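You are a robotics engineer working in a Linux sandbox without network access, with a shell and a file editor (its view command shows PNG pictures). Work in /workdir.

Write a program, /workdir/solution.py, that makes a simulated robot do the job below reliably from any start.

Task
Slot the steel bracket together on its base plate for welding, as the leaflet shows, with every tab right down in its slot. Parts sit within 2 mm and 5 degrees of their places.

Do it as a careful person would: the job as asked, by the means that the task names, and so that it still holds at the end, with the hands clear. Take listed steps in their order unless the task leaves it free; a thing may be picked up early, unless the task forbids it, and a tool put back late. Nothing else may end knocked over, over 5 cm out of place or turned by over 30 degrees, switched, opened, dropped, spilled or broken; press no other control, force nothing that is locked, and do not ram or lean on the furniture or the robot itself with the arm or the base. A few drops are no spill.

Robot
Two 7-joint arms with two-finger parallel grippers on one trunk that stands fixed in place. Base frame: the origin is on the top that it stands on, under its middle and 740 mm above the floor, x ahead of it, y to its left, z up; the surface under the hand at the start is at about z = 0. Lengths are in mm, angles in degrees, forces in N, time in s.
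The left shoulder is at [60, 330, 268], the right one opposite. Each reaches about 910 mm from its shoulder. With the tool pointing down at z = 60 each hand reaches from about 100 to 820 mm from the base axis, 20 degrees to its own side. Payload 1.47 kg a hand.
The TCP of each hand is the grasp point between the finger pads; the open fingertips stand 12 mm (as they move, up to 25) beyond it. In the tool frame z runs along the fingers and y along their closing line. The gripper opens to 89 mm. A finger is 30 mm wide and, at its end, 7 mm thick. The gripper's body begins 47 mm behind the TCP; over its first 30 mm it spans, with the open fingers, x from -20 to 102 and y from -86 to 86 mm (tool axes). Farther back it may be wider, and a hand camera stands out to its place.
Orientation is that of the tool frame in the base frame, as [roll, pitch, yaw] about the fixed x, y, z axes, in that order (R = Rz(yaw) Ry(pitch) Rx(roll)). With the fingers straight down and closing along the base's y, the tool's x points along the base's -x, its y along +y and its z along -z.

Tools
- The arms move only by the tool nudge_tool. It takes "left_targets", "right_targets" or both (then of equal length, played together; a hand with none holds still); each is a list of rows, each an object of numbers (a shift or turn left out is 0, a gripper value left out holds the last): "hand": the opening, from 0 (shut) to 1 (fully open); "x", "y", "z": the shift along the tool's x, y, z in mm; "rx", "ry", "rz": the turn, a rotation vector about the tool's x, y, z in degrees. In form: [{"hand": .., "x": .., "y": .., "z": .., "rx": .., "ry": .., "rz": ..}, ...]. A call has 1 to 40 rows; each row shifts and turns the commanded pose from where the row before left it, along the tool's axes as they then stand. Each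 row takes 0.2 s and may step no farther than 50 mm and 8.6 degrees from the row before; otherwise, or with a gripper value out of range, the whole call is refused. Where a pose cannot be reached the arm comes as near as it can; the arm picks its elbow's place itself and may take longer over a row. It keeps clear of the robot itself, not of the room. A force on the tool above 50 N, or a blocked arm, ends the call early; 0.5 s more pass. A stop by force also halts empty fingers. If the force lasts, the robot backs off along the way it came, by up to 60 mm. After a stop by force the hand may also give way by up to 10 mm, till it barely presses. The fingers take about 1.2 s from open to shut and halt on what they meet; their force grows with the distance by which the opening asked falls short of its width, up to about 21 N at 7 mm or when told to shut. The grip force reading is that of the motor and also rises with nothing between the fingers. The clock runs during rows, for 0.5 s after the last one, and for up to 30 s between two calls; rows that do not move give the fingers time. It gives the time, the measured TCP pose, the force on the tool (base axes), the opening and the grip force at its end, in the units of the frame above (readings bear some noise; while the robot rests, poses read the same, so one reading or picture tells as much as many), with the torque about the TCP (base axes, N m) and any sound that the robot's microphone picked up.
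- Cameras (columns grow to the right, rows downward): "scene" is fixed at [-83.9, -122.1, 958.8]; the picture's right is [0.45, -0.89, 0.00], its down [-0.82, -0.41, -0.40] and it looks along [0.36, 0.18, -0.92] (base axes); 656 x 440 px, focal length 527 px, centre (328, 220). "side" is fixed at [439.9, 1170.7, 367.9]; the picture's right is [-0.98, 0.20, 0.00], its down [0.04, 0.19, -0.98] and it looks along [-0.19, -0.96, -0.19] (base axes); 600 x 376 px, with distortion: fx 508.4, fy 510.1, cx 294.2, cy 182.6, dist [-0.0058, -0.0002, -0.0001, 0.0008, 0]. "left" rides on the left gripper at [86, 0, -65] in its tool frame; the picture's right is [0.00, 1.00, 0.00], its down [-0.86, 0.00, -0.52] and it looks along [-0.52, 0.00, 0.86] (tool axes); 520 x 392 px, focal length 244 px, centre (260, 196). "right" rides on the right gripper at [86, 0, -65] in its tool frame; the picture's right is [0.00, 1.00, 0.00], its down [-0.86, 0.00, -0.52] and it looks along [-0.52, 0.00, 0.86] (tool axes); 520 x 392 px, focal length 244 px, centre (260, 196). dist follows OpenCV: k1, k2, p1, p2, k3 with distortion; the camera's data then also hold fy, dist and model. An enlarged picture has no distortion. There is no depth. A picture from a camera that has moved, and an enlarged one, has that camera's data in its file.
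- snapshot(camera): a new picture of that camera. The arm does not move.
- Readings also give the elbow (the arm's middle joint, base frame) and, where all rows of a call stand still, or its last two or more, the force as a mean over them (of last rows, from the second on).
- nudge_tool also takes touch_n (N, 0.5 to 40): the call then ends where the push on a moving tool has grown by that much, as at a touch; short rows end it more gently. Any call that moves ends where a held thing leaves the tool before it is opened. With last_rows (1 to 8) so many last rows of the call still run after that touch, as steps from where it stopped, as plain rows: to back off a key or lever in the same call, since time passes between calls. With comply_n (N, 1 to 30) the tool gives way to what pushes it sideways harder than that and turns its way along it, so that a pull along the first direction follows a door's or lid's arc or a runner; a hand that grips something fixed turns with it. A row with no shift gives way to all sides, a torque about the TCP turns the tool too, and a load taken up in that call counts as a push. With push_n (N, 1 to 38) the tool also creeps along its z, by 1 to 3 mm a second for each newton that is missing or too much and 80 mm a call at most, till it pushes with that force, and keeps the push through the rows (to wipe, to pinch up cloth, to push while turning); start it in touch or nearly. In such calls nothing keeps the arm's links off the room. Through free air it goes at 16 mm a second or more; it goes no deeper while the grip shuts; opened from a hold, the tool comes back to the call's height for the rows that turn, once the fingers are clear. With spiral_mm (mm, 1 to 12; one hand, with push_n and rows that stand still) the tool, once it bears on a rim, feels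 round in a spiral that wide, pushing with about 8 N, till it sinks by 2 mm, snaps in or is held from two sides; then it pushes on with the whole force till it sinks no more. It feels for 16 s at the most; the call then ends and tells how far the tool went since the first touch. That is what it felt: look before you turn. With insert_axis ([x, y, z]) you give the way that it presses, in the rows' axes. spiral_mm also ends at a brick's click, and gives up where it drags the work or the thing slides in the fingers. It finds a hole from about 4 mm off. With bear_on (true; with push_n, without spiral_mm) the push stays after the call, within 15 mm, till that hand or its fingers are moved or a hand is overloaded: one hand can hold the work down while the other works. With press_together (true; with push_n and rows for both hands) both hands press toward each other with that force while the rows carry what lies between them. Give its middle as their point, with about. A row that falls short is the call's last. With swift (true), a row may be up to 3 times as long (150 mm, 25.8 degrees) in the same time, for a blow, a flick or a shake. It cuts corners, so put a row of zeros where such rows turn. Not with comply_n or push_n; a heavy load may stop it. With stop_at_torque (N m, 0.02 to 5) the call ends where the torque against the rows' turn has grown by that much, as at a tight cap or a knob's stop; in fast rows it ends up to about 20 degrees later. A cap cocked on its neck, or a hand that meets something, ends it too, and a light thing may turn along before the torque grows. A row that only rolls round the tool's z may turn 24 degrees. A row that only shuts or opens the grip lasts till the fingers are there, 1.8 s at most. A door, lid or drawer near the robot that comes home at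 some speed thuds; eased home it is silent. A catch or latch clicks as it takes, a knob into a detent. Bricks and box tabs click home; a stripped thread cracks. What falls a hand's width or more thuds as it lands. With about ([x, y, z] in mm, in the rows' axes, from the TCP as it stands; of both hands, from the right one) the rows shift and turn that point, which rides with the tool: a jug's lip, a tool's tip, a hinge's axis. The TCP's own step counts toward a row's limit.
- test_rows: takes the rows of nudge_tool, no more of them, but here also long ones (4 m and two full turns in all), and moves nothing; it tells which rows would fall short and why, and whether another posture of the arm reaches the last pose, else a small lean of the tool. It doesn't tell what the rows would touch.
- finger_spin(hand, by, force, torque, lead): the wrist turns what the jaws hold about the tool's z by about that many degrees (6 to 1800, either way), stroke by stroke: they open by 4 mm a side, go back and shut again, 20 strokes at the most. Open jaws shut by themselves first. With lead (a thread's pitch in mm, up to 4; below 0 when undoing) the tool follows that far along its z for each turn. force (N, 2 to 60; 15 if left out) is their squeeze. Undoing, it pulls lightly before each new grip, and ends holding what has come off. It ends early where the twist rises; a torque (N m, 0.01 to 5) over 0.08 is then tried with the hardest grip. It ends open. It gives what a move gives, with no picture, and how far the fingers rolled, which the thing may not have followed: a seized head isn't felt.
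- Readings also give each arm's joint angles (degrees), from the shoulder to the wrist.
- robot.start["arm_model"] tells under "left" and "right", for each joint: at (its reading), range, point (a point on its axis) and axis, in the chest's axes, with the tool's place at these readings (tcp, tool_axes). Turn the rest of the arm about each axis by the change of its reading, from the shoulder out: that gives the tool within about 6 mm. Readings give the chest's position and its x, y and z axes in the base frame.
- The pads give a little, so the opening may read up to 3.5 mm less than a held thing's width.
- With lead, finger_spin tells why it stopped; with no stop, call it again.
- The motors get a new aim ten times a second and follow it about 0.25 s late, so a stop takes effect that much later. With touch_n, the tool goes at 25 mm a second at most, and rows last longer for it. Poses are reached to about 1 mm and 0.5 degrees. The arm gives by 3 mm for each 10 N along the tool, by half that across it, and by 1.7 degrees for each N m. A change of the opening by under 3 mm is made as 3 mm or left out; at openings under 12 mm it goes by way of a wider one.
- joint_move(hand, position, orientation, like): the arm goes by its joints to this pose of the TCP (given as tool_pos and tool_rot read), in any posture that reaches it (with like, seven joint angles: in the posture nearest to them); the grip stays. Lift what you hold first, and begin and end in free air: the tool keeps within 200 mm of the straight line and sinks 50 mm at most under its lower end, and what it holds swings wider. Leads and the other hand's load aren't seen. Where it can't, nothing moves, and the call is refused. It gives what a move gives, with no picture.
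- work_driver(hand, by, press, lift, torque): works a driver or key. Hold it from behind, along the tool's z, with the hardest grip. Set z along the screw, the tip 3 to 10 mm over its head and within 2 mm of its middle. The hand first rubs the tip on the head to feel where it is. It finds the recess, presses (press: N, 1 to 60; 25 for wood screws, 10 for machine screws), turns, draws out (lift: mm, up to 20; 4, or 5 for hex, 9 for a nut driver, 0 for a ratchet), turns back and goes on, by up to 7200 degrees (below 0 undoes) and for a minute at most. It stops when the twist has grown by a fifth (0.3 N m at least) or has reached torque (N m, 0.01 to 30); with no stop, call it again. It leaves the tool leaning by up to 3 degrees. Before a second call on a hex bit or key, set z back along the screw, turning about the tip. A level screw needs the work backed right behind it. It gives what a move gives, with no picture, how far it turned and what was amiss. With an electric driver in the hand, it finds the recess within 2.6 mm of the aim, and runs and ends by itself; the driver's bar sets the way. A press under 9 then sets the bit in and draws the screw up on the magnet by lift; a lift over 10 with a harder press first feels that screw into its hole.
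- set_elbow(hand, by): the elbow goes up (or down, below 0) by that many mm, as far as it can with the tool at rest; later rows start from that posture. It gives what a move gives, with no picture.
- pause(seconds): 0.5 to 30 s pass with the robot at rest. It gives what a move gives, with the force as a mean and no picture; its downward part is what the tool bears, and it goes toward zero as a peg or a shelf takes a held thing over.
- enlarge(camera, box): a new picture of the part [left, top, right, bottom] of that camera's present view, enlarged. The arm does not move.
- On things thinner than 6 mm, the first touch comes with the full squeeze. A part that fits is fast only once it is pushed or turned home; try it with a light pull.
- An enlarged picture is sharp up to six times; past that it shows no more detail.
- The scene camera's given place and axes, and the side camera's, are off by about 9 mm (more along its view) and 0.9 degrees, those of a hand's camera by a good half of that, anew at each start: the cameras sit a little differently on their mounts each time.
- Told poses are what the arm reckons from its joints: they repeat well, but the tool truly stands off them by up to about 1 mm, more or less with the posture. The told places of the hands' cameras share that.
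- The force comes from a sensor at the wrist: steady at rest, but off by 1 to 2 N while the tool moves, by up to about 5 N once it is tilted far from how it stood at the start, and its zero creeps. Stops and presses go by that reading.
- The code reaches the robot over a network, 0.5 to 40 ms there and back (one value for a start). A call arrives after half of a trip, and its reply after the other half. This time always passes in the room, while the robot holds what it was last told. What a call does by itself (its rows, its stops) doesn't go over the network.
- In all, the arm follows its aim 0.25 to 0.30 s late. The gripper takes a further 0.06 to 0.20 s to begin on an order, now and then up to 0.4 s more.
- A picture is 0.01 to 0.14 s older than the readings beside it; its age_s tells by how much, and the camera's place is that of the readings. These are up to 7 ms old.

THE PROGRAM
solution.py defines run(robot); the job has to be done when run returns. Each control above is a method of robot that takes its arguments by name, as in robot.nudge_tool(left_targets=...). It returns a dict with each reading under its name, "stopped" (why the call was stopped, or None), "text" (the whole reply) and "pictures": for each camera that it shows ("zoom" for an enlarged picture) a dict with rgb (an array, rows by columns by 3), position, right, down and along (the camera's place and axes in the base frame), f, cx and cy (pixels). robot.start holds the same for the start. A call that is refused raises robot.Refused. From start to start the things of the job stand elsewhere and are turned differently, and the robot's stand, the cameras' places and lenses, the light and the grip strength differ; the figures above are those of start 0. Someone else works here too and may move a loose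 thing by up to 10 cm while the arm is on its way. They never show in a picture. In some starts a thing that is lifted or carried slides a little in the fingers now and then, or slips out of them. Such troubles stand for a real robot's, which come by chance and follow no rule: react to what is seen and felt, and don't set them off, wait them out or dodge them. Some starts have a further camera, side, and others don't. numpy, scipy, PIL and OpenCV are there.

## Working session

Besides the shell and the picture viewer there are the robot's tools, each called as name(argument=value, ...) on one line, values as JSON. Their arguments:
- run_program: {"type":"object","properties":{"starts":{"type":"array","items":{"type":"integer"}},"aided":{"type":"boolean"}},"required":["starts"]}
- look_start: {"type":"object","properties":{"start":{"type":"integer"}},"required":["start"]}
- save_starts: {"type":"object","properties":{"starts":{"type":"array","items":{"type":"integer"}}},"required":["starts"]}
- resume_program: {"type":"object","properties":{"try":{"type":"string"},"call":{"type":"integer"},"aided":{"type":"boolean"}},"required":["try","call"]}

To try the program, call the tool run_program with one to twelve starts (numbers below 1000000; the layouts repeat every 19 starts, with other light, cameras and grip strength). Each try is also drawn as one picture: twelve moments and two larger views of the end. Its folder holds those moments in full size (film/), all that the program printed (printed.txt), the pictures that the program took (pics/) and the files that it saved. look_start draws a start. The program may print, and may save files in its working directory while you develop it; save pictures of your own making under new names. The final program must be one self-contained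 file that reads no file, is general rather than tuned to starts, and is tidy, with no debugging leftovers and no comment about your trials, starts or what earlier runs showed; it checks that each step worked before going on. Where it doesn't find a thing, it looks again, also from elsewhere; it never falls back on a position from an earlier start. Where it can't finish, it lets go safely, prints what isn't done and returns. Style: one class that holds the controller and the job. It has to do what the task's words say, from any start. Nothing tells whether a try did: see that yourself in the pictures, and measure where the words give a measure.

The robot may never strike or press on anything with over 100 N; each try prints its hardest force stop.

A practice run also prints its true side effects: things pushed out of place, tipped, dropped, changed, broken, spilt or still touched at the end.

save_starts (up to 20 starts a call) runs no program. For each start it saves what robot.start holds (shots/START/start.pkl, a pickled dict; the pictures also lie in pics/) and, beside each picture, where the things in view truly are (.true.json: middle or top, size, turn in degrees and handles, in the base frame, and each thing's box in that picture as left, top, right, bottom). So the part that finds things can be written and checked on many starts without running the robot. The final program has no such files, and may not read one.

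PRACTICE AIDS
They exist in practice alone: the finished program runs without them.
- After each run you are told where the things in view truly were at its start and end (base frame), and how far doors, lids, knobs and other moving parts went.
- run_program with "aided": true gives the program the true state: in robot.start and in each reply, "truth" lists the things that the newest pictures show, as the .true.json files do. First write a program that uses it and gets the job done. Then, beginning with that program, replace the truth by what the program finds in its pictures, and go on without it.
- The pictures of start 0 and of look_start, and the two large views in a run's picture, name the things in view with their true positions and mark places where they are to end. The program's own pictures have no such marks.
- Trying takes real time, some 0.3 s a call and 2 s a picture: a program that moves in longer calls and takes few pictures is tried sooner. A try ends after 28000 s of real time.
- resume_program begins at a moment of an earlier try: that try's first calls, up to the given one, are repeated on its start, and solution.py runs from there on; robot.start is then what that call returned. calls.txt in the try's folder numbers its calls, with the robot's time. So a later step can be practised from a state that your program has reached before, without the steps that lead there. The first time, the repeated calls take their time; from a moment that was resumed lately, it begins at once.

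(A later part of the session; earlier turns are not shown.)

View /workdir/pics/m0.png

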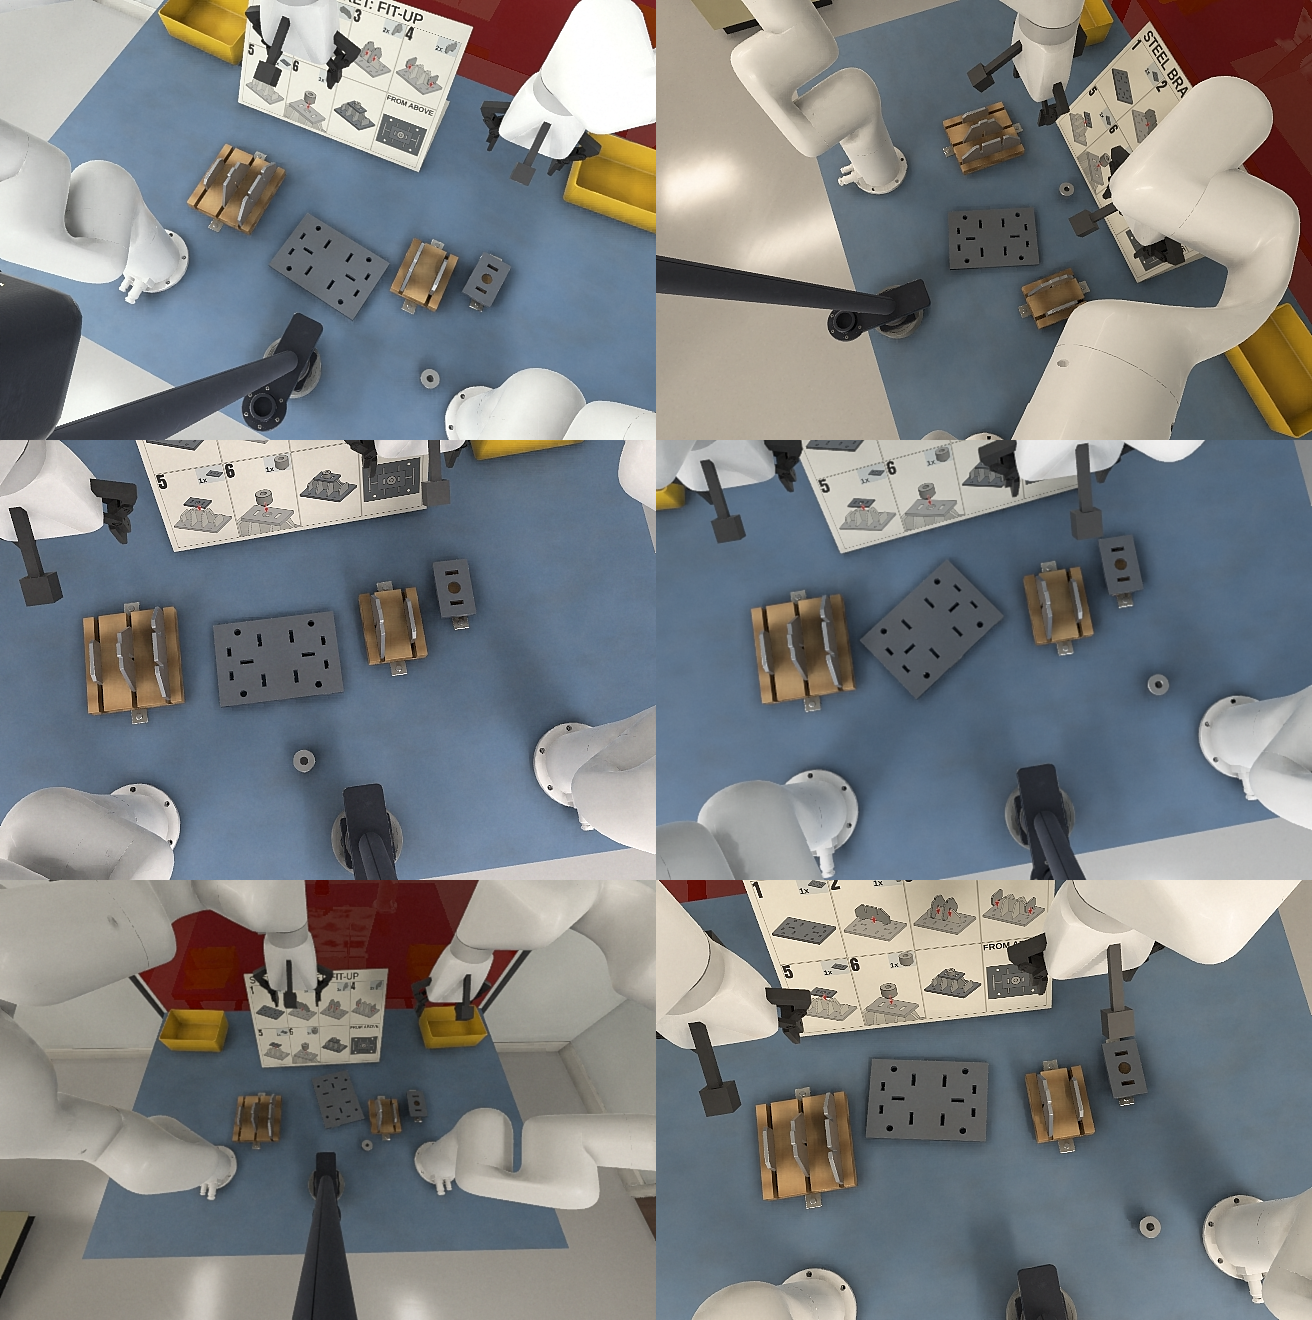

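View /workdir/pics/m6.png

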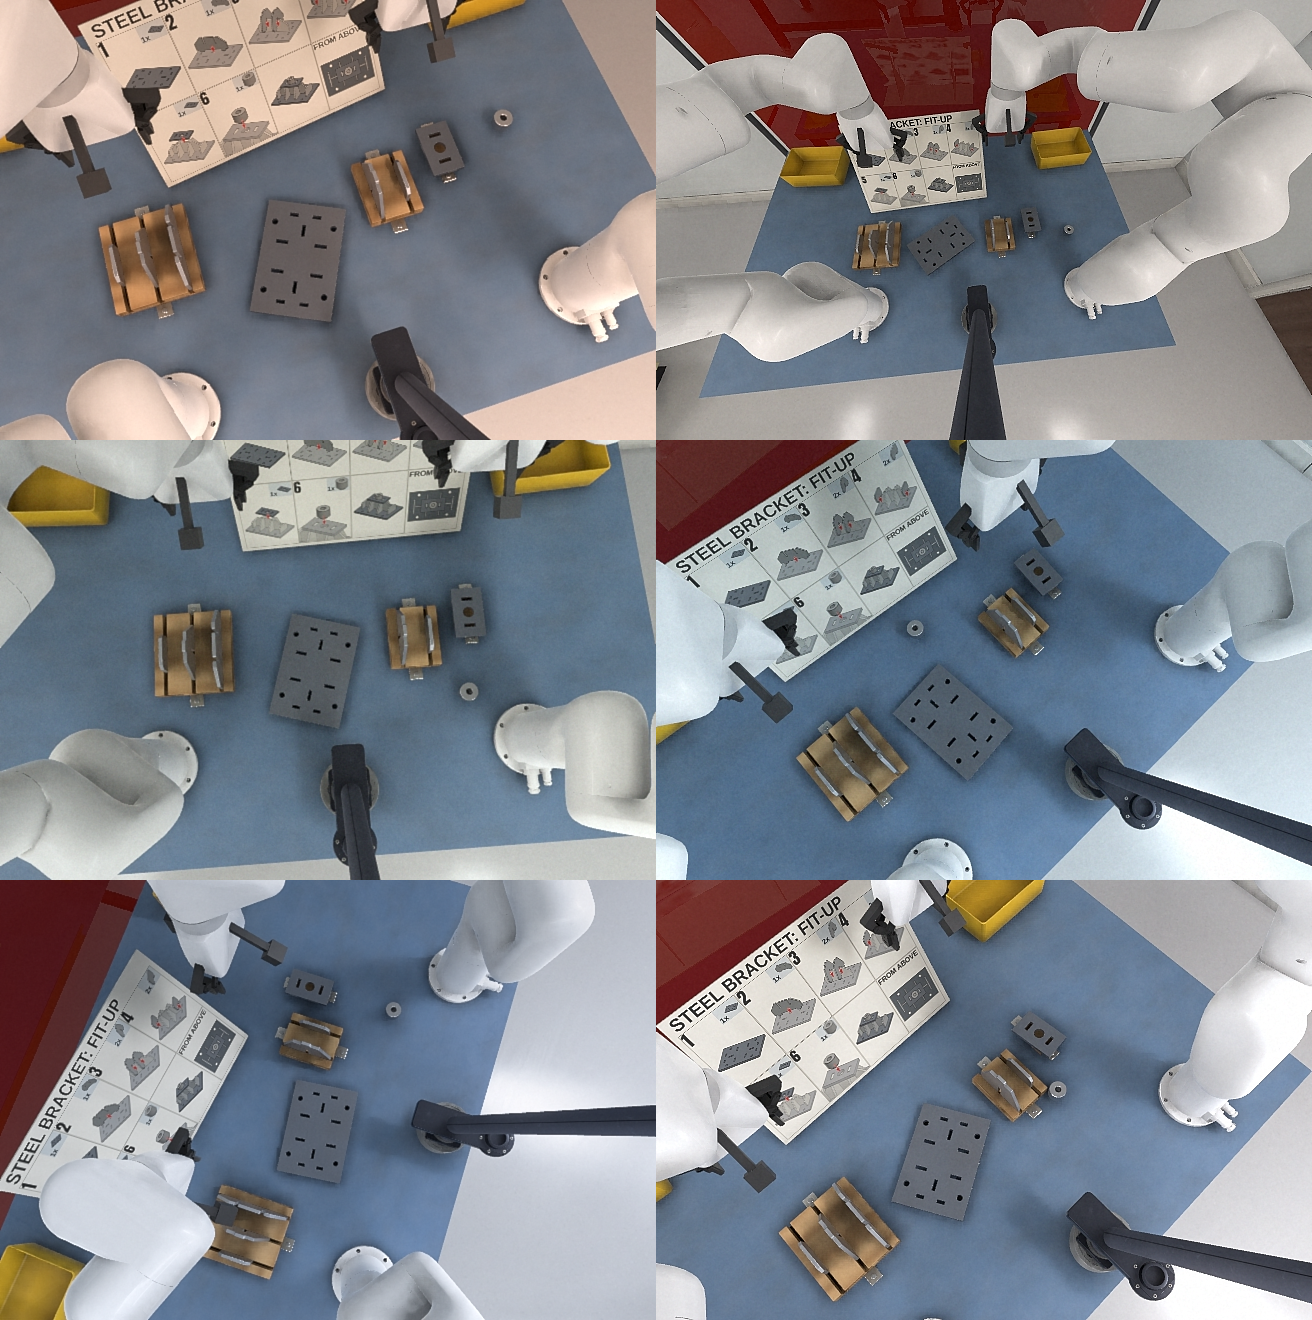

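View /workdir/pics/m12.png

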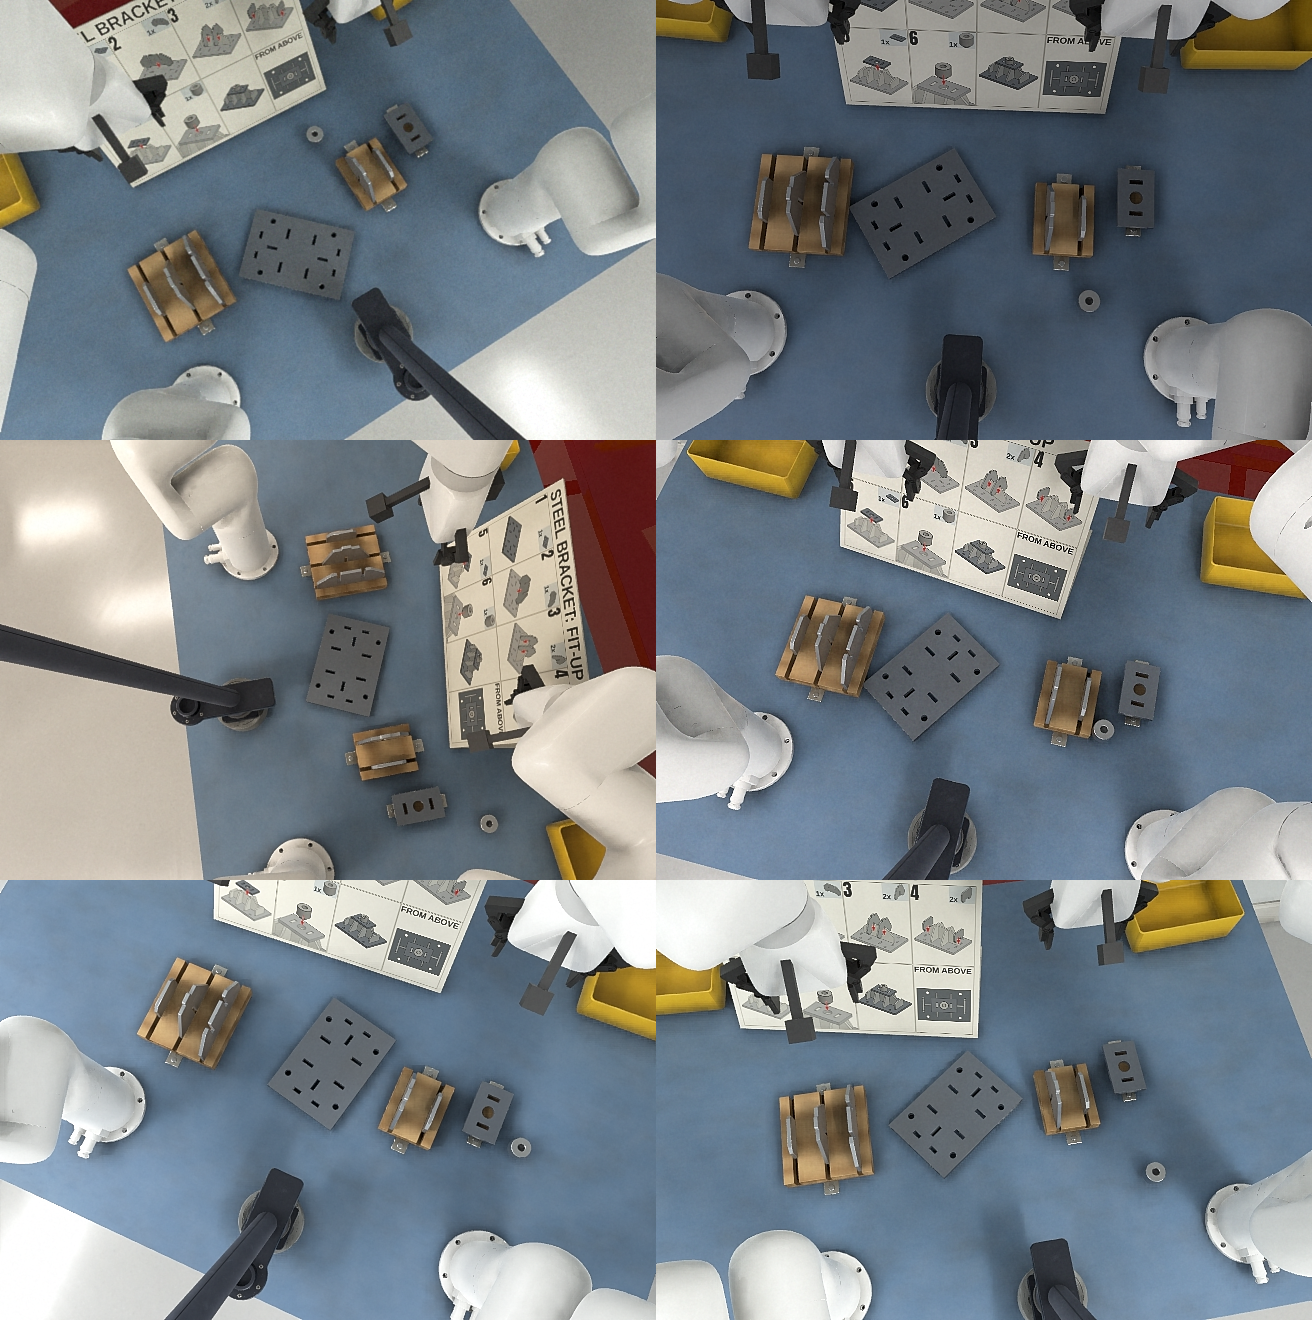

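```bash
mkdir -p /workdir/dev; cd /workdir; cat > dev/base.py <<'EOF'
import numpy as np, cv2, pickle
from scipy.spatial.transform import Rotation as Rot
def down(yaw, pitch=0):
    # tool pointing down, its x axis along base direction yaw
    return Rot.from_euler('xyz',[180,0,yaw],degrees=True).as_matrix()@Rot.from_euler('y',pitch,degrees=True).as_matrix()
class B:
    def __init__(s,robot):
        s.r=robot; s.last=robot.start; s.n=0
        s.cmd={h:s.pose(h) for h in('left','right')}
    def pose(s,h):
        return np.array(s.last[h+'_tool_pos'],float),Rot.from_euler('xyz',s.last[h+'_tool_rot'],degrees=True).as_matrix()
    def rows(s,h,p,R,step=40,astep=8):
        p0,R0=s.cmd[h]
        rv=Rot.from_matrix(R0.T@R).as_rotvec(degrees=True)
        n=int(max(1,np.ceil(np.linalg.norm(p-p0)/step),np.ceil(np.linalg.norm(rv)/astep)))
        rows=[];Rc=R0
        for i in range(n):
            d=Rc.T@(p-p0)/n
            rows.append(dict(x=d[0],y=d[1],z=d[2],rx=rv[0]/n,ry=rv[1]/n,rz=rv[2]/n))
            Rc=Rc@Rot.from_rotvec(rv/n,degrees=True).as_matrix()
        return [{k:float(v) for k,v in r.items()} for r in rows]
    def go(s,h,p,R,hand=None,step=40,**kw):
        p=np.array(p,float)
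        rows=s.rows(h,p,R,step)
        if hand is not None:
            for r in rows:r['hand']=hand
        s.last=s.r.nudge_tool(**{h+'_targets':rows},**kw)
        s.cmd[h]=(p,R)
        print(h,'->',p.round(1),'got',s.last[h+'_tool_pos'],s.last[h+'_tool_rot'],s.last[h+'_contact_force'],s.last[h+'_grip_width'],s.last['stopped'],list(s.last.get('pictures',{})))
        return s.last
    def save(s,name,pic):
        cv2.imwrite(name+'.png',pic['rgb'][:,:,::-1]); pickle.dump(pic,open(name+'.pkl','wb'))
    def zoom(s,cam,box,name):
        r=s.r.enlarge(camera=cam,box=box); p=r['pictures']['zoom']
        print(name,{k:(v.shape if k=='rgb' else v) for k,v in p.items()})
        s.save(name,p); return p
    def snap(s,cam,name):
        r=s.r.snapshot(camera=cam); p=r['pictures'][cam]; s.save(name,p); return p
EOF
cat > dev/e1.py <<'EOF'
def run(robot):
    b=B(robot)
    r=b.go('left',[330,160,300],down(180,-25))
    print(r['text']); print(r.keys())
    b.snap('left','leaf')
    b.zoom('left',[130,60,390,256],'leafz')
    b.go('left',[362,148,335],down(180))
    b.go('left',[260,30,200],down(180))
    b.snap('left','basep')
    b.zoom('left',[130,0,390,196],'basez')
    b.go('left',[260,130,200],down(-90))
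    b.go('left',[260,200,150],down(-90))
    b.snap('left','rackl')
    b.zoom('left',[130,60,390,256],'racklz')
    b.go('right',[340,-200,150],down(180))
    b.snap('right','rackr')
    b.zoom('right',[130,0,390,196],'rackrz')
    b.zoom('side',[220,180,360,300],'sidez')
    b.zoom('scene',[240,60,460,180],'scenez')
EOF
cat dev/base.py dev/e1.py > solution.py
```

```text
(no output)
```

run_program(starts=[0], aided=true)

```text
start 0: the program ran to its end; ended at 10 s after 16 calls; force stops 0; side effects: none; picture: runs/002_start0/film.png
truly, at the start (base frame, mm): slotted base plate middle [199.0, 29.0, 5.0], turned 83.0 degrees; long web middle [260.0, 215.0, 40.0], turned 0.0 degrees; cross rib middle [260.0, 265.0, 44.0], turned 0.0 degrees; end plate middle [260.0, 315.0, 29.0], turned 0.0 degrees; cross rib middle [260.0, -115.0, 44.0], turned 0.0 degrees; end plate middle [260.0, -165.0, 29.0], turned 0.0 degrees; top plate middle [300.0, -247.0, 16.0], turned -6.0 degrees; round boss middle [87.0, -220.0, 15.0], turned 50.0 degrees; leaflet middle [548.0, 167.0, 133.0], turned -88.0 degrees; parts bin middle [600.0, -420.0, 35.0], turned -87.0 degrees; arc screen middle [780.0, 50.0, 194.0], turned 0.0 degrees
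truly, at the end (base frame, mm): slotted base plate middle [199.0, 29.0, 5.0], turned 83.0 degrees; long web middle [260.0, 215.0, 40.0], turned 0.0 degrees; cross rib middle [260.0, 265.0, 44.0], turned 0.0 degrees; end plate middle [260.0, 315.0, 29.0], turned 0.0 degrees; cross rib middle [260.0, -115.0, 44.0], turned 0.0 degrees; end plate middle [260.0, -165.0, 29.0], turned 0.0 degrees; top plate middle [300.0, -247.0, 16.0], turned -6.0 degrees; round boss middle [87.0, -220.0, 15.0], turned 50.0 degrees; leaflet middle [548.0, 167.0, 133.0], turned -88.0 degrees; parts bin middle [600.0, -420.0, 35.0], turned -87.0 degrees
left_tool_rot', 'left_contact_force', 'left_ft_torque', 'left_grip_width', 'left_finger_force', 'left_joint angles', 'left_elbow', 'right_tool_pos', 'right_tool_rot', 'right_contact_force', 'right_ft_torque', 'right_grip_width', 'right_finger_force', 'right_joint angles', 'right_elbow', "left joints allow a turn about the tool's z of", 'chest position', 'chest axes', 'truth', 'pictures'])
leafz {'position': array([224.4, 158.9, 320.6]), 'right': array([-4.8e-03,  1.0e+00, -2.0e-04]), 'down': array([0.5556, 0.0028, 0.8314]), 'along': array([ 0.8314,  0.0038, -0.5557]), 'f': 487.0, 'cx': 260.0, 'cy': 272.0, 'age_s': 0.133, 'rgb': (392, 520, 3)}
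left -> [362. 148. 335.] got [362.3, 147.4, 335.7] [-180.0, 0.1, 179.9] [-0.2, 0.0, -0.1] 88.7 None []
left -> [260.  30. 200.] got [260.2, 29.7, 200.2] [179.8, 0.1, -180.0] [-0.2, 0.2, 0.1] 88.7 None []
basez {'position': array([173.5,  28.6, 263.1]), 'right': array([-0.0013,  1.    ,  0.0029]), 'down': array([ 8.545e-01, -3.000e-04,  5.194e-01]), 'along': array([ 0.5194,  0.0031, -0.8545]), 'f': 487.0, 'cx': 260.0, 'cy': 392.0, 'age_s': 0.124, 'rgb': (392, 520, 3)}
left -> [260. 130. 200.] got [260.0, 129.6, 200.4] [-179.9, -0.2, -89.6] [0.1, 0.0, 0.1] 88.7 None []
left -> [260. 200. 150.] got [259.6, 200.6, 149.0] [180.0, -0.2, -89.8] [0.1, 0.1, -0.4] 88.7 None []
racklz {'position': array([259.7, 113.5, 213.1]), 'right': array([-1.    , -0.0043, -0.0018]), 'down': array([-0.0046,  0.858 ,  0.5136]), 'along': array([-6.000e-04,  5.136e-01, -8.581e-01]), 'f': 487.0, 'cx': 260.0, 'cy': 272.0, 'age_s': 0.123, 'rgb': (392, 520, 3)}
right -> [ 340. -200.  150.] got [339.8, -200.2, 149.8] [-180.0, 0.0, 180.0] [-0.2, 0.2, 0.0] 88.7 None []
rackrz {'position': array([ 253.1, -199.5,  214.8]), 'right': array([-6.0e-04,  1.0e+00, -1.3e-03]), 'down': array([0.8555, 0.0012, 0.5177]), 'along': array([ 5.177e-01, -8.000e-04, -8.555e-01]), 'f': 487.0, 'cx': 260.0, 'cy': 392.0, 'age_s': 0.123, 'rgb': (392, 520, 3)}
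sidez {'position': array([ 439.9, 1170.7,  367.9]), 'right': array([-0.9806,  0.1959,  0.    ]), 'down': array([ 0.0371,  0.1855, -0.9819]), 'along': array([-0.1924, -0.9629, -0.1891]), 'f': 1600.5, 'cx': 313.2, 'cy': 8.0, 'age_s': 0.116, 'rgb': (377, 600, 3)}
scenez {'position': array([ -83.9, -122.1,  958.8]), 'right': array([ 0.4502, -0.8929,  0.    ]), 'down': array([-0.8187, -0.4128, -0.3991]), 'along': array([ 0.3564,  0.1797, -0.9169]), 'f': 1572.5, 'cx': 262.4, 'cy': 518.2, 'age_s': 0.121, 'rgb': (440, 656, 3)}
```

```bash
cd /workdir; ls -R runs/002_start0; head -60 runs/002_start0/printed.txt; cat runs/002_start0/calls.txt
```

```text
runs/002_start0:
basep.pkl
basep.png
basez.pkl
basez.png
calls.txt
film
film.png
leaf.pkl
leaf.png
leafz.pkl
leafz.png
pics
printed.txt
rackl.pkl
rackl.png
racklz.pkl
racklz.png
rackr.pkl
rackr.png
rackrz.pkl
rackrz.png
scenez.pkl
scenez.png
sidez.pkl
sidez.png
solution.py

runs/002_start0/film:
00_0s.png
01_0s.png
02_0s.png
03_8s.png
04_8s.png
05_8s.png
06_8s.png
07_8s.png
08_8s.png
09_10s.png
10_10s.png
11_10s.png

runs/002_start0/pics:
000_left.json
000_left.png
000_right.json
000_right.png
000_scene.json
000_scene.png
000_side.json
000_side.png
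002_left.json
002_left.png
003_zoom.json
003_zoom.png
006_left.json
006_left.png
007_zoom.json
007_zoom.png
011_left.json
011_left.png
012_zoom.json
012_zoom.png
014_right.json
014_right.png
015_zoom.json
015_zoom.png
016_zoom.json
016_zoom.png
017_zoom.json
017_zoom.png
left -> [330. 160. 300.] got [330.4, 160.7, 301.1] [-180.0, 25.2, -179.8] [-0.6, 0.4, 1.1] 88.7 None []
time: 1.4
left_tool_pos: [330.4, 160.7, 301.1]
left_tool_rot: [-180.0, 25.2, -179.8]
left_contact_force: [-0.6, 0.4, 1.1]
left_ft_torque: [-0.05, -0.02, -0.02]
left_grip_width: 88.7
left_finger_force: 0.2
left_joint angles: [55.1, -49.4, -9.0, 150.3, -28.5, 63.9, -122.2]
left_elbow: [-41.2, 489.2, 498.1]
right_tool_pos: [418.8, -196.3, 257.4]
right_tool_rot: [-180.0, 0.0, 180.0]
right_contact_force: [-0.1, 0.0, 0.1]
right_ft_torque: [-0.01, -0.02, 0.0]
right_grip_width: 88.7
right_finger_force: 0.1
right_joint angles: [80.5, -30.2, -50.7, 129.0, -24.1, 72.8, -138.5]
right_elbow: [81.1, -454.1, 537.9]
left joints allow a turn about the tool's z of: [90.0, -360.0]
chest position: [-0.0, 0.0, 267.9]
chest axes: [[1.0, 0.0001, 0.0], [-0.0001, 1.0, 0.0], [0.0, 0.0, 1.0]]
dict_keys(['stopped', 'text', 'time', 'left_tool_pos', 'left_tool_rot', 'left_contact_force', 'left_ft_torque', 'left_grip_width', 'left_finger_force', 'left_joint angles', 'left_elbow', 'right_tool_pos', 'right_tool_rot', 'right_contact_force', 'right_ft_torque', 'right_grip_width', 'right_finger_force', 'right_joint angles', 'right_elbow', "left joints allow a turn about the tool's z of", 'chest position', 'chest axes', 'truth', 'pictures'])
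leafz {'position': array([224.4, 158.9, 320.6]), 'right': array([-4.8e-03,  1.0e+00, -2.0e-04]), 'down': array([0.5556, 0.0028, 0.8314]), 'along': array([ 0.8314,  0.0038, -0.5557]), 'f': 487.0, 'cx': 260.0, 'cy': 272.0, 'age_s': 0.133, 'rgb': (392, 520, 3)}
left -> [362. 148. 335.] got [362.3, 147.4, 335.7] [-180.0, 0.1, 179.9] [-0.2, 0.0, -0.1] 88.7 None []
left -> [260.  30. 200.] got [260.2, 29.7, 200.2] [179.8, 0.1, -180.0] [-0.2, 0.2, 0.1] 88.7 None []
basez {'position': array([173.5,  28.6, 263.1]), 'right': array([-0.0013,  1.    ,  0.0029]), 'down': array([ 8.545e-01, -3.000e-04,  5.194e-01]), 'along': array([ 0.5194,  0.0031, -0.8545]), 'f': 487.0, 'cx': 260.0, 'cy': 392.0, 'age_s': 0.124, 'rgb': (392, 520, 3)}
left -> [260. 130. 200.] got [260.0, 129.6, 200.4] [-179.9, -0.2, -89.6] [0.1, 0.0, 0.1] 88.7 None []
left -> [260. 200. 150.] got [259.6, 200.6, 149.0] [180.0, -0.2, -89.8] [0.1, 0.1, -0.4] 88.7 None []
racklz {'position': array([259.7, 113.5, 213.1]), 'right': array([-1.    , -0.0043, -0.0018]), 'down': array([-0.0046,  0.858 ,  0.5136]), 'along': array([-6.000e-04,  5.136e-01, -8.581e-01]), 'f': 487.0, 'cx': 260.0, 'cy': 272.0, 'age_s': 0.123, 'rgb': (392, 520, 3)}
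right -> [ 340. -200.  150.] got [339.8, -200.2, 149.8] [-180.0, 0.0, 180.0] [-0.2, 0.2, 0.0] 88.7 None []
rackrz {'position': array([ 253.1, -199.5,  214.8]), 'right': array([-6.0e-04,  1.0e+00, -1.3e-03]), 'down': array([0.8555, 0.0012, 0.5177]), 'along': array([ 5.177e-01, -8.000e-04, -8.555e-01]), 'f': 487.0, 'cx': 260.0, 'cy': 392.0, 'age_s': 0.123, 'rgb': (392, 520, 3)}
sidez {'position': array([ 439.9, 1170.7,  367.9]), 'right': array([-0.9806,  0.1959,  0.    ]), 'down': array([ 0.0371,  0.1855, -0.9819]), 'along': array([-0.1924, -0.9629, -0.1891]), 'f': 1600.5, 'cx': 313.2, 'cy': 8.0, 'age_s': 0.116, 'rgb': (377, 600, 3)}
scenez {'position': array([ -83.9, -122.1,  958.8]), 'right': array([ 0.4502, -0.8929,  0.    ]), 'down': array([-0.8187, -0.4128, -0.3991]), 'along': array([ 0.3564,  0.1797, -0.9169]), 'f': 1572.5, 'cx': 262.4, 'cy': 518.2, 'age_s': 0.121, 'rgb': (440, 656, 3)}
1 1.4 s nudge_tool
2 1.4 s snapshot
3 1.4 s enlarge
4 2.8 s nudge_tool
5 4.5 s nudge_tool
6 4.6 s snapshot
7 4.6 s enlarge
8 7.6 s nudge_tool
9 8.7 s nudge_tool
10 8.7 s snapshot
11 8.8 s enlarge
12 10.1 s nudge_tool
13 10.1 s snapshot
14 10.2 s enlarge
15 10.2 s enlarge
16 10.3 s enlarge
```

View /workdir/runs/002_start0/film.png

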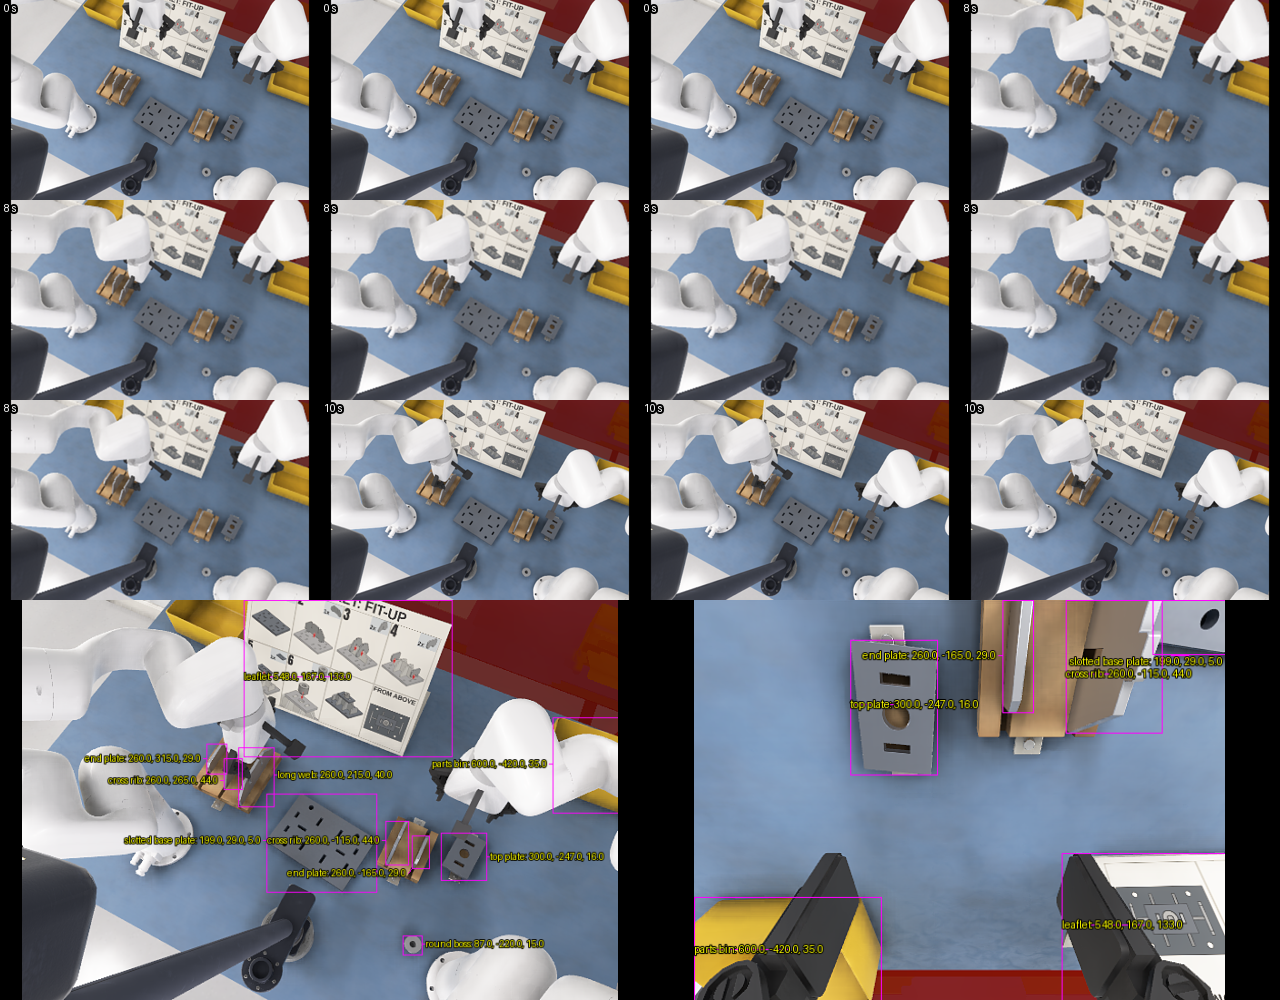

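```bash
cd /workdir; cat > dev/mont.py <<'EOF'
import sys
from PIL import Image
def mont(out,files,cols=2,scale=1.0,rot=()):
    ims=[Image.open(f).convert('RGB') for f in files]
    ims=[im.rotate(180) if i in rot else im for i,im in enumerate(ims)]
    ims=[im.resize((int(im.width*scale),int(im.height*scale)),Image.LANCZOS) for im in ims]
    w=max(i.width for i in ims);h=max(i.height for i in ims)
    W=Image.new('RGB',(w*cols,h*((len(ims)+cols-1)//cols)))
    for i,im in enumerate(ims):W.paste(im,(w*(i%cols),h*(i//cols)))
    W.save(out)
if __name__=='__main__':
    mont(sys.argv[1],sys.argv[4:],int(sys.argv[2]),float(sys.argv[3]))
EOF
cd runs/002_start0; python3 ../../dev/mont.py /workdir/pics/a.png 2 1 leaf.png leafz.png basez.png racklz.png sidez.png scenez.png
```

```text
(no output)
```

View /workdir/pics/a.png

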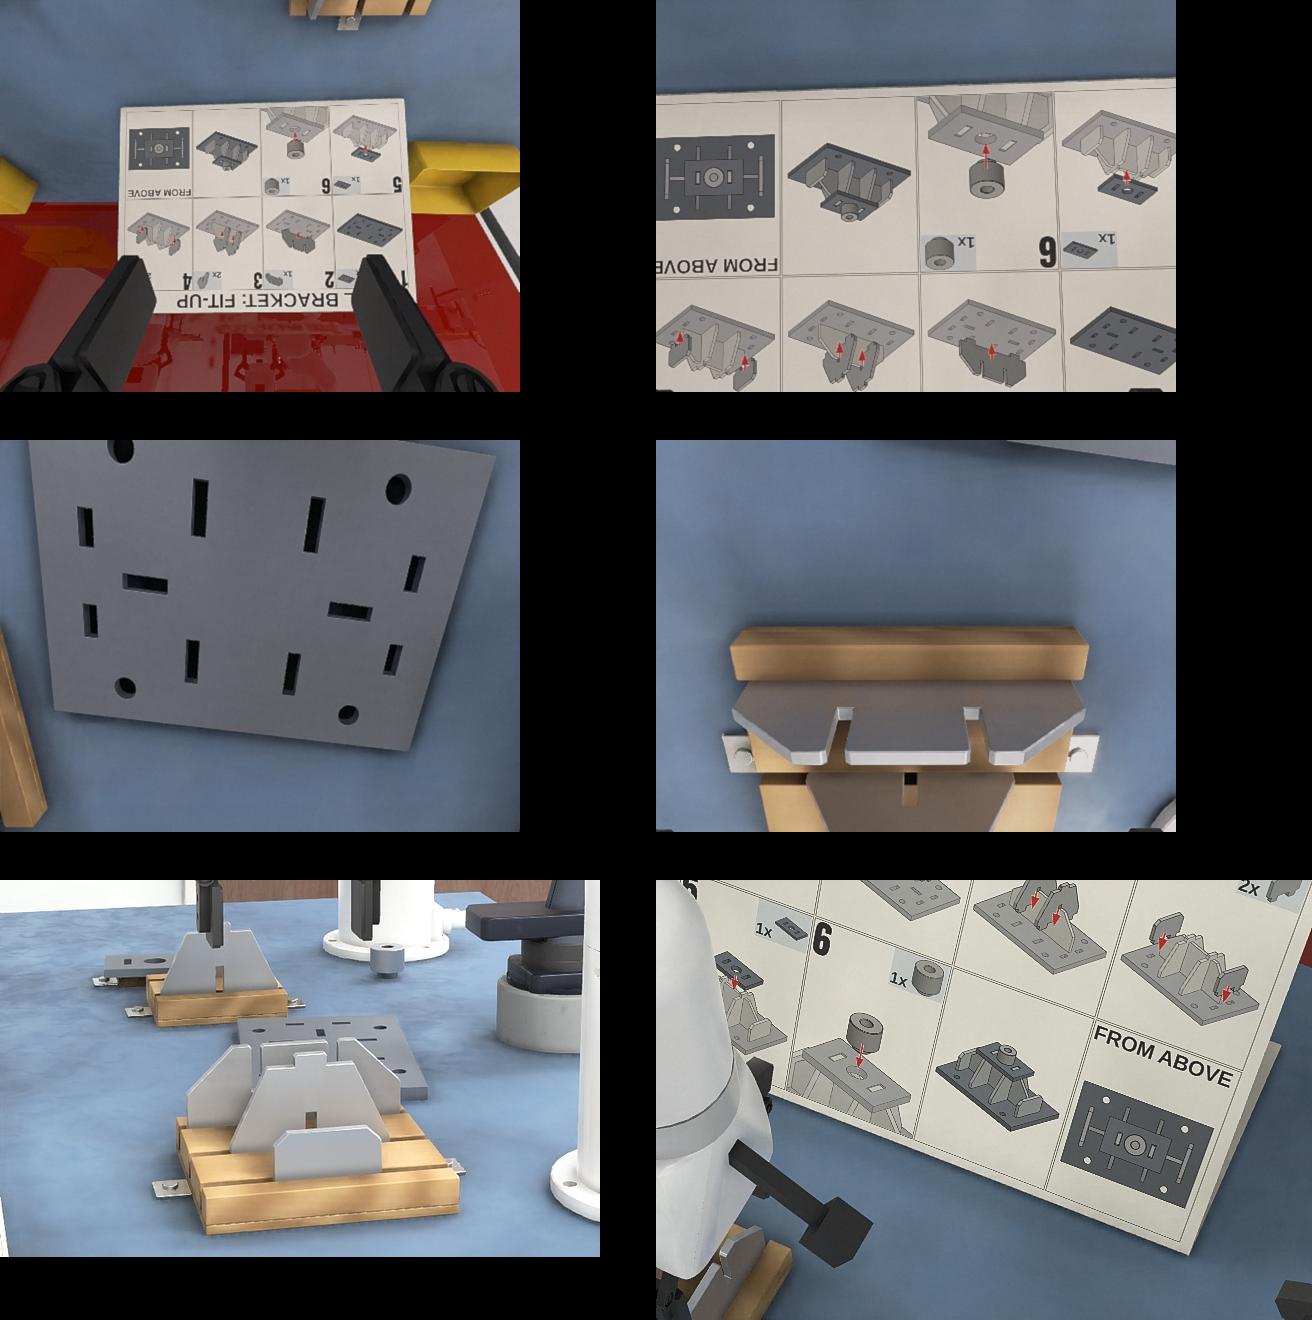

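```bash
cd /workdir; cat > dev/e2.py <<'EOF'
def run(robot):
    b=B(robot)
    r=b.go('left',[330,160,300],down(180,-25))
    k=0
    for (x,y) in [(370,150),(295,150),(225,150),(158,150),(370,240),(295,240),(225,240),(158,240)]:
        b.zoom('left',[x-56,y-42,x+56,y+42],f'panel{k}');k+=1
    b.go('left',[362,148,335],down(180))
    # base views
    c=np.array([199,29,10.])
    for i,(yaw,pitch,d) in enumerate([(173,31,170),(173,0,170),(-97,31,170),(-97,0,170),(128,0,170),(128,31,200)]):
        R=down(yaw,pitch)
        al=R@np.array([-.517,0,.856]); cam=c-al*d
        p=cam-R@np.array([86,0,-65.])
        if p[2]<110: p[2]=110
        b.go('left',p+[0,0,50],R)
        b.go('left',p,R)
        print(b.last['left_joint angles'])
        b.snap('left',f'base{i}')
        b.zoom('left',[100,75,420,316],f'basez{i}')
        b.go('left',p+[0,0,50],R)
EOF
cat dev/base.py dev/e2.py > solution.py
```

```text
(no output)
```

run_program(starts=[0], aided=true)

```text
start 0: the program ran to its end; ended at 28 s after 40 calls; force stops 0; side effects: none; picture: runs/003_start0/film.png
truly, at the start (base frame, mm): slotted base plate middle [199.0, 29.0, 5.0], turned 83.0 degrees; long web middle [260.0, 215.0, 40.0], turned 0.0 degrees; cross rib middle [260.0, 265.0, 44.0], turned 0.0 degrees; end plate middle [260.0, 315.0, 29.0], turned 0.0 degrees; cross rib middle [260.0, -115.0, 44.0], turned 0.0 degrees; end plate middle [260.0, -165.0, 29.0], turned 0.0 degrees; top plate middle [300.0, -247.0, 16.0], turned -6.0 degrees; round boss middle [87.0, -220.0, 15.0], turned 50.0 degrees; leaflet middle [548.0, 167.0, 133.0], turned -88.0 degrees; parts bin middle [600.0, -420.0, 35.0], turned -87.0 degrees; arc screen middle [780.0, 50.0, 194.0],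 turned 0.0 degrees
truly, at the end (base frame, mm): slotted base plate middle [199.0, 29.0, 5.0], turned 83.0 degrees; long web middle [260.0, 215.0, 40.0], turned 0.0 degrees; cross rib middle [260.0, 265.0, 44.0], turned 0.0 degrees; end plate middle [260.0, 315.0, 29.0], turned 0.0 degrees; cross rib middle [260.0, -115.0, 44.0], turned 0.0 degrees; end plate middle [260.0, -165.0, 29.0], turned 0.0 degrees; top plate middle [300.0, -247.0, 16.0], turned -6.0 degrees; round boss middle [87.0, -220.0, 15.0], turned 50.0 degrees; leaflet middle [548.0, 167.0, 133.0], turned -88.0 degrees; parts bin middle [600.0, -420.0, 35.0], turned -87.0 degrees; arc screen middle [780.0, 50.0, 194.0], turned 0.0 degrees
] 88.7 None []
left -> [203.9  68.6 160. ] got [204.5, 68.6, 160.7] [179.7, -31.0, -96.9] [0.4, -0.2, -0.1] 88.7 None []
left -> [203.9  68.6 110. ] got [204.7, 68.9, 110.3] [179.6, -30.9, -97.1] [1.0, -0.2, -0.3] 88.7 None []
[69.6, -37.3, -19.2, 177.9, 33.7, 18.6, -75.6]
basez2 {'position': array([199.7,  27.2, 208.3]), 'right': array([-0.992 ,  0.1261,  0.0056]), 'down': array([0.1261, 0.992 , 0.0036]), 'along': array([-0.0051,  0.0043, -1.    ]), 'f': 395.7, 'cx': 260.0, 'cy': 196.8, 'age_s': 0.12, 'rgb': (392, 520, 3)}
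left -> [203.9  68.6 160. ] got [203.8, 69.0, 160.3] [-179.9, -31.0, -97.1] [0.2, -0.3, -0.1] 88.7 None []
left -> [198.8  27.1 160. ] got [198.9, 26.9, 160.4] [179.9, -0.2, -97.0] [0.3, -0.3, 0.0] 88.7 None []
left -> [198.8  27.1 110. ] got [199.2, 26.9, 110.9] [179.9, -0.2, -97.0] [-0.1, -0.4, 0.2] 88.7 None []
[50.6, -15.8, 15.1, 154.1, 6.5, 41.3, -36.6]
basez3 {'position': array([188.7, -59.3, 174.3]), 'right': array([-0.9927,  0.1207,  0.0016]), 'down': array([0.1043, 0.8515, 0.5138]), 'along': array([ 0.0606,  0.5102, -0.858 ]), 'f': 395.7, 'cx': 260.0, 'cy': 196.8, 'age_s': 0.112, 'rgb': (392, 520, 3)}
left -> [198.8  27.1 160. ] got [198.5, 27.4, 160.3] [-180.0, -0.2, -97.0] [0.2, -0.9, 0.1] 88.7 None []
left -> [197.8  30.5 160. ] got [198.1, 30.2, 160.8] [-179.8, 0.0, 128.0] [0.2, 0.0, 0.1] 88.7 None []
left -> [197.8  30.5 110. ] got [198.0, 30.3, 110.4] [-179.8, -0.1, 128.2] [0.2, 0.0, 0.0] 88.7 None []
[72.2, -15.9, -7.3, 154.7, -2.8, 41.3, -164.5]
basez4 {'position': array([144.9,  97.3, 173.7]), 'right': array([ 0.7853,  0.6192, -0.003 ]), 'down': array([ 0.5315, -0.6716,  0.5164]), 'along': array([ 0.3178, -0.407 , -0.8564]), 'f': 395.7, 'cx': 260.0, 'cy': 196.8, 'age_s': 0.135, 'rgb': (392, 520, 3)}
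left -> [197.8  30.5 160. ] got [198.1, 31.1, 159.8] [-179.8, 0.1, 128.2] [0.3, -0.4, -0.3] 88.7 None []
left -> [223.5  -2.3 160. ] got [223.1, -2.5, 160.6] [179.9, -30.8, 128.1] [0.6, -0.3, 0.1] 88.7 None []
left -> [223.5  -2.3 110. ] got [223.0, -2.3, 110.7] [179.8, -31.2, 128.1] [0.5, -0.5, -0.2] 88.7 None []
[69.9, 15.3, -9.4, 117.7, 6.7, 78.3, -174.9]
basez5 {'position': array([197.8,  28.5, 209.6]), 'right': array([0.7871, 0.6168, 0.003 ]), 'down': array([ 6.168e-01, -7.871e-01,  4.000e-04]), 'along': array([ 0.0027,  0.0015, -1.    ]), 'f': 395.7, 'cx': 260.0, 'cy': 196.8, 'age_s': 0.121, 'rgb': (392, 520, 3)}
left -> [223.5  -2.3 160. ] got [223.2, -1.9, 160.9] [179.8, -31.0, 128.2] [0.4, -0.3, -0.1] 88.7 None []
```

```bash
cd /workdir/runs/003_start0; python3 -c "
import sys; sys.path.insert(0,'/workdir/dev')
from mont import mont
mont('/workdir/pics/a.png',[f'panel{k}.png' for k in (4,5,6,7,0,1,2,3)],3,0.95,rot=range(8))
mont('/workdir/pics/b.png',[f'basez{k}.png' for k in range(6)],3,1)"
```

```text
(no output)
```

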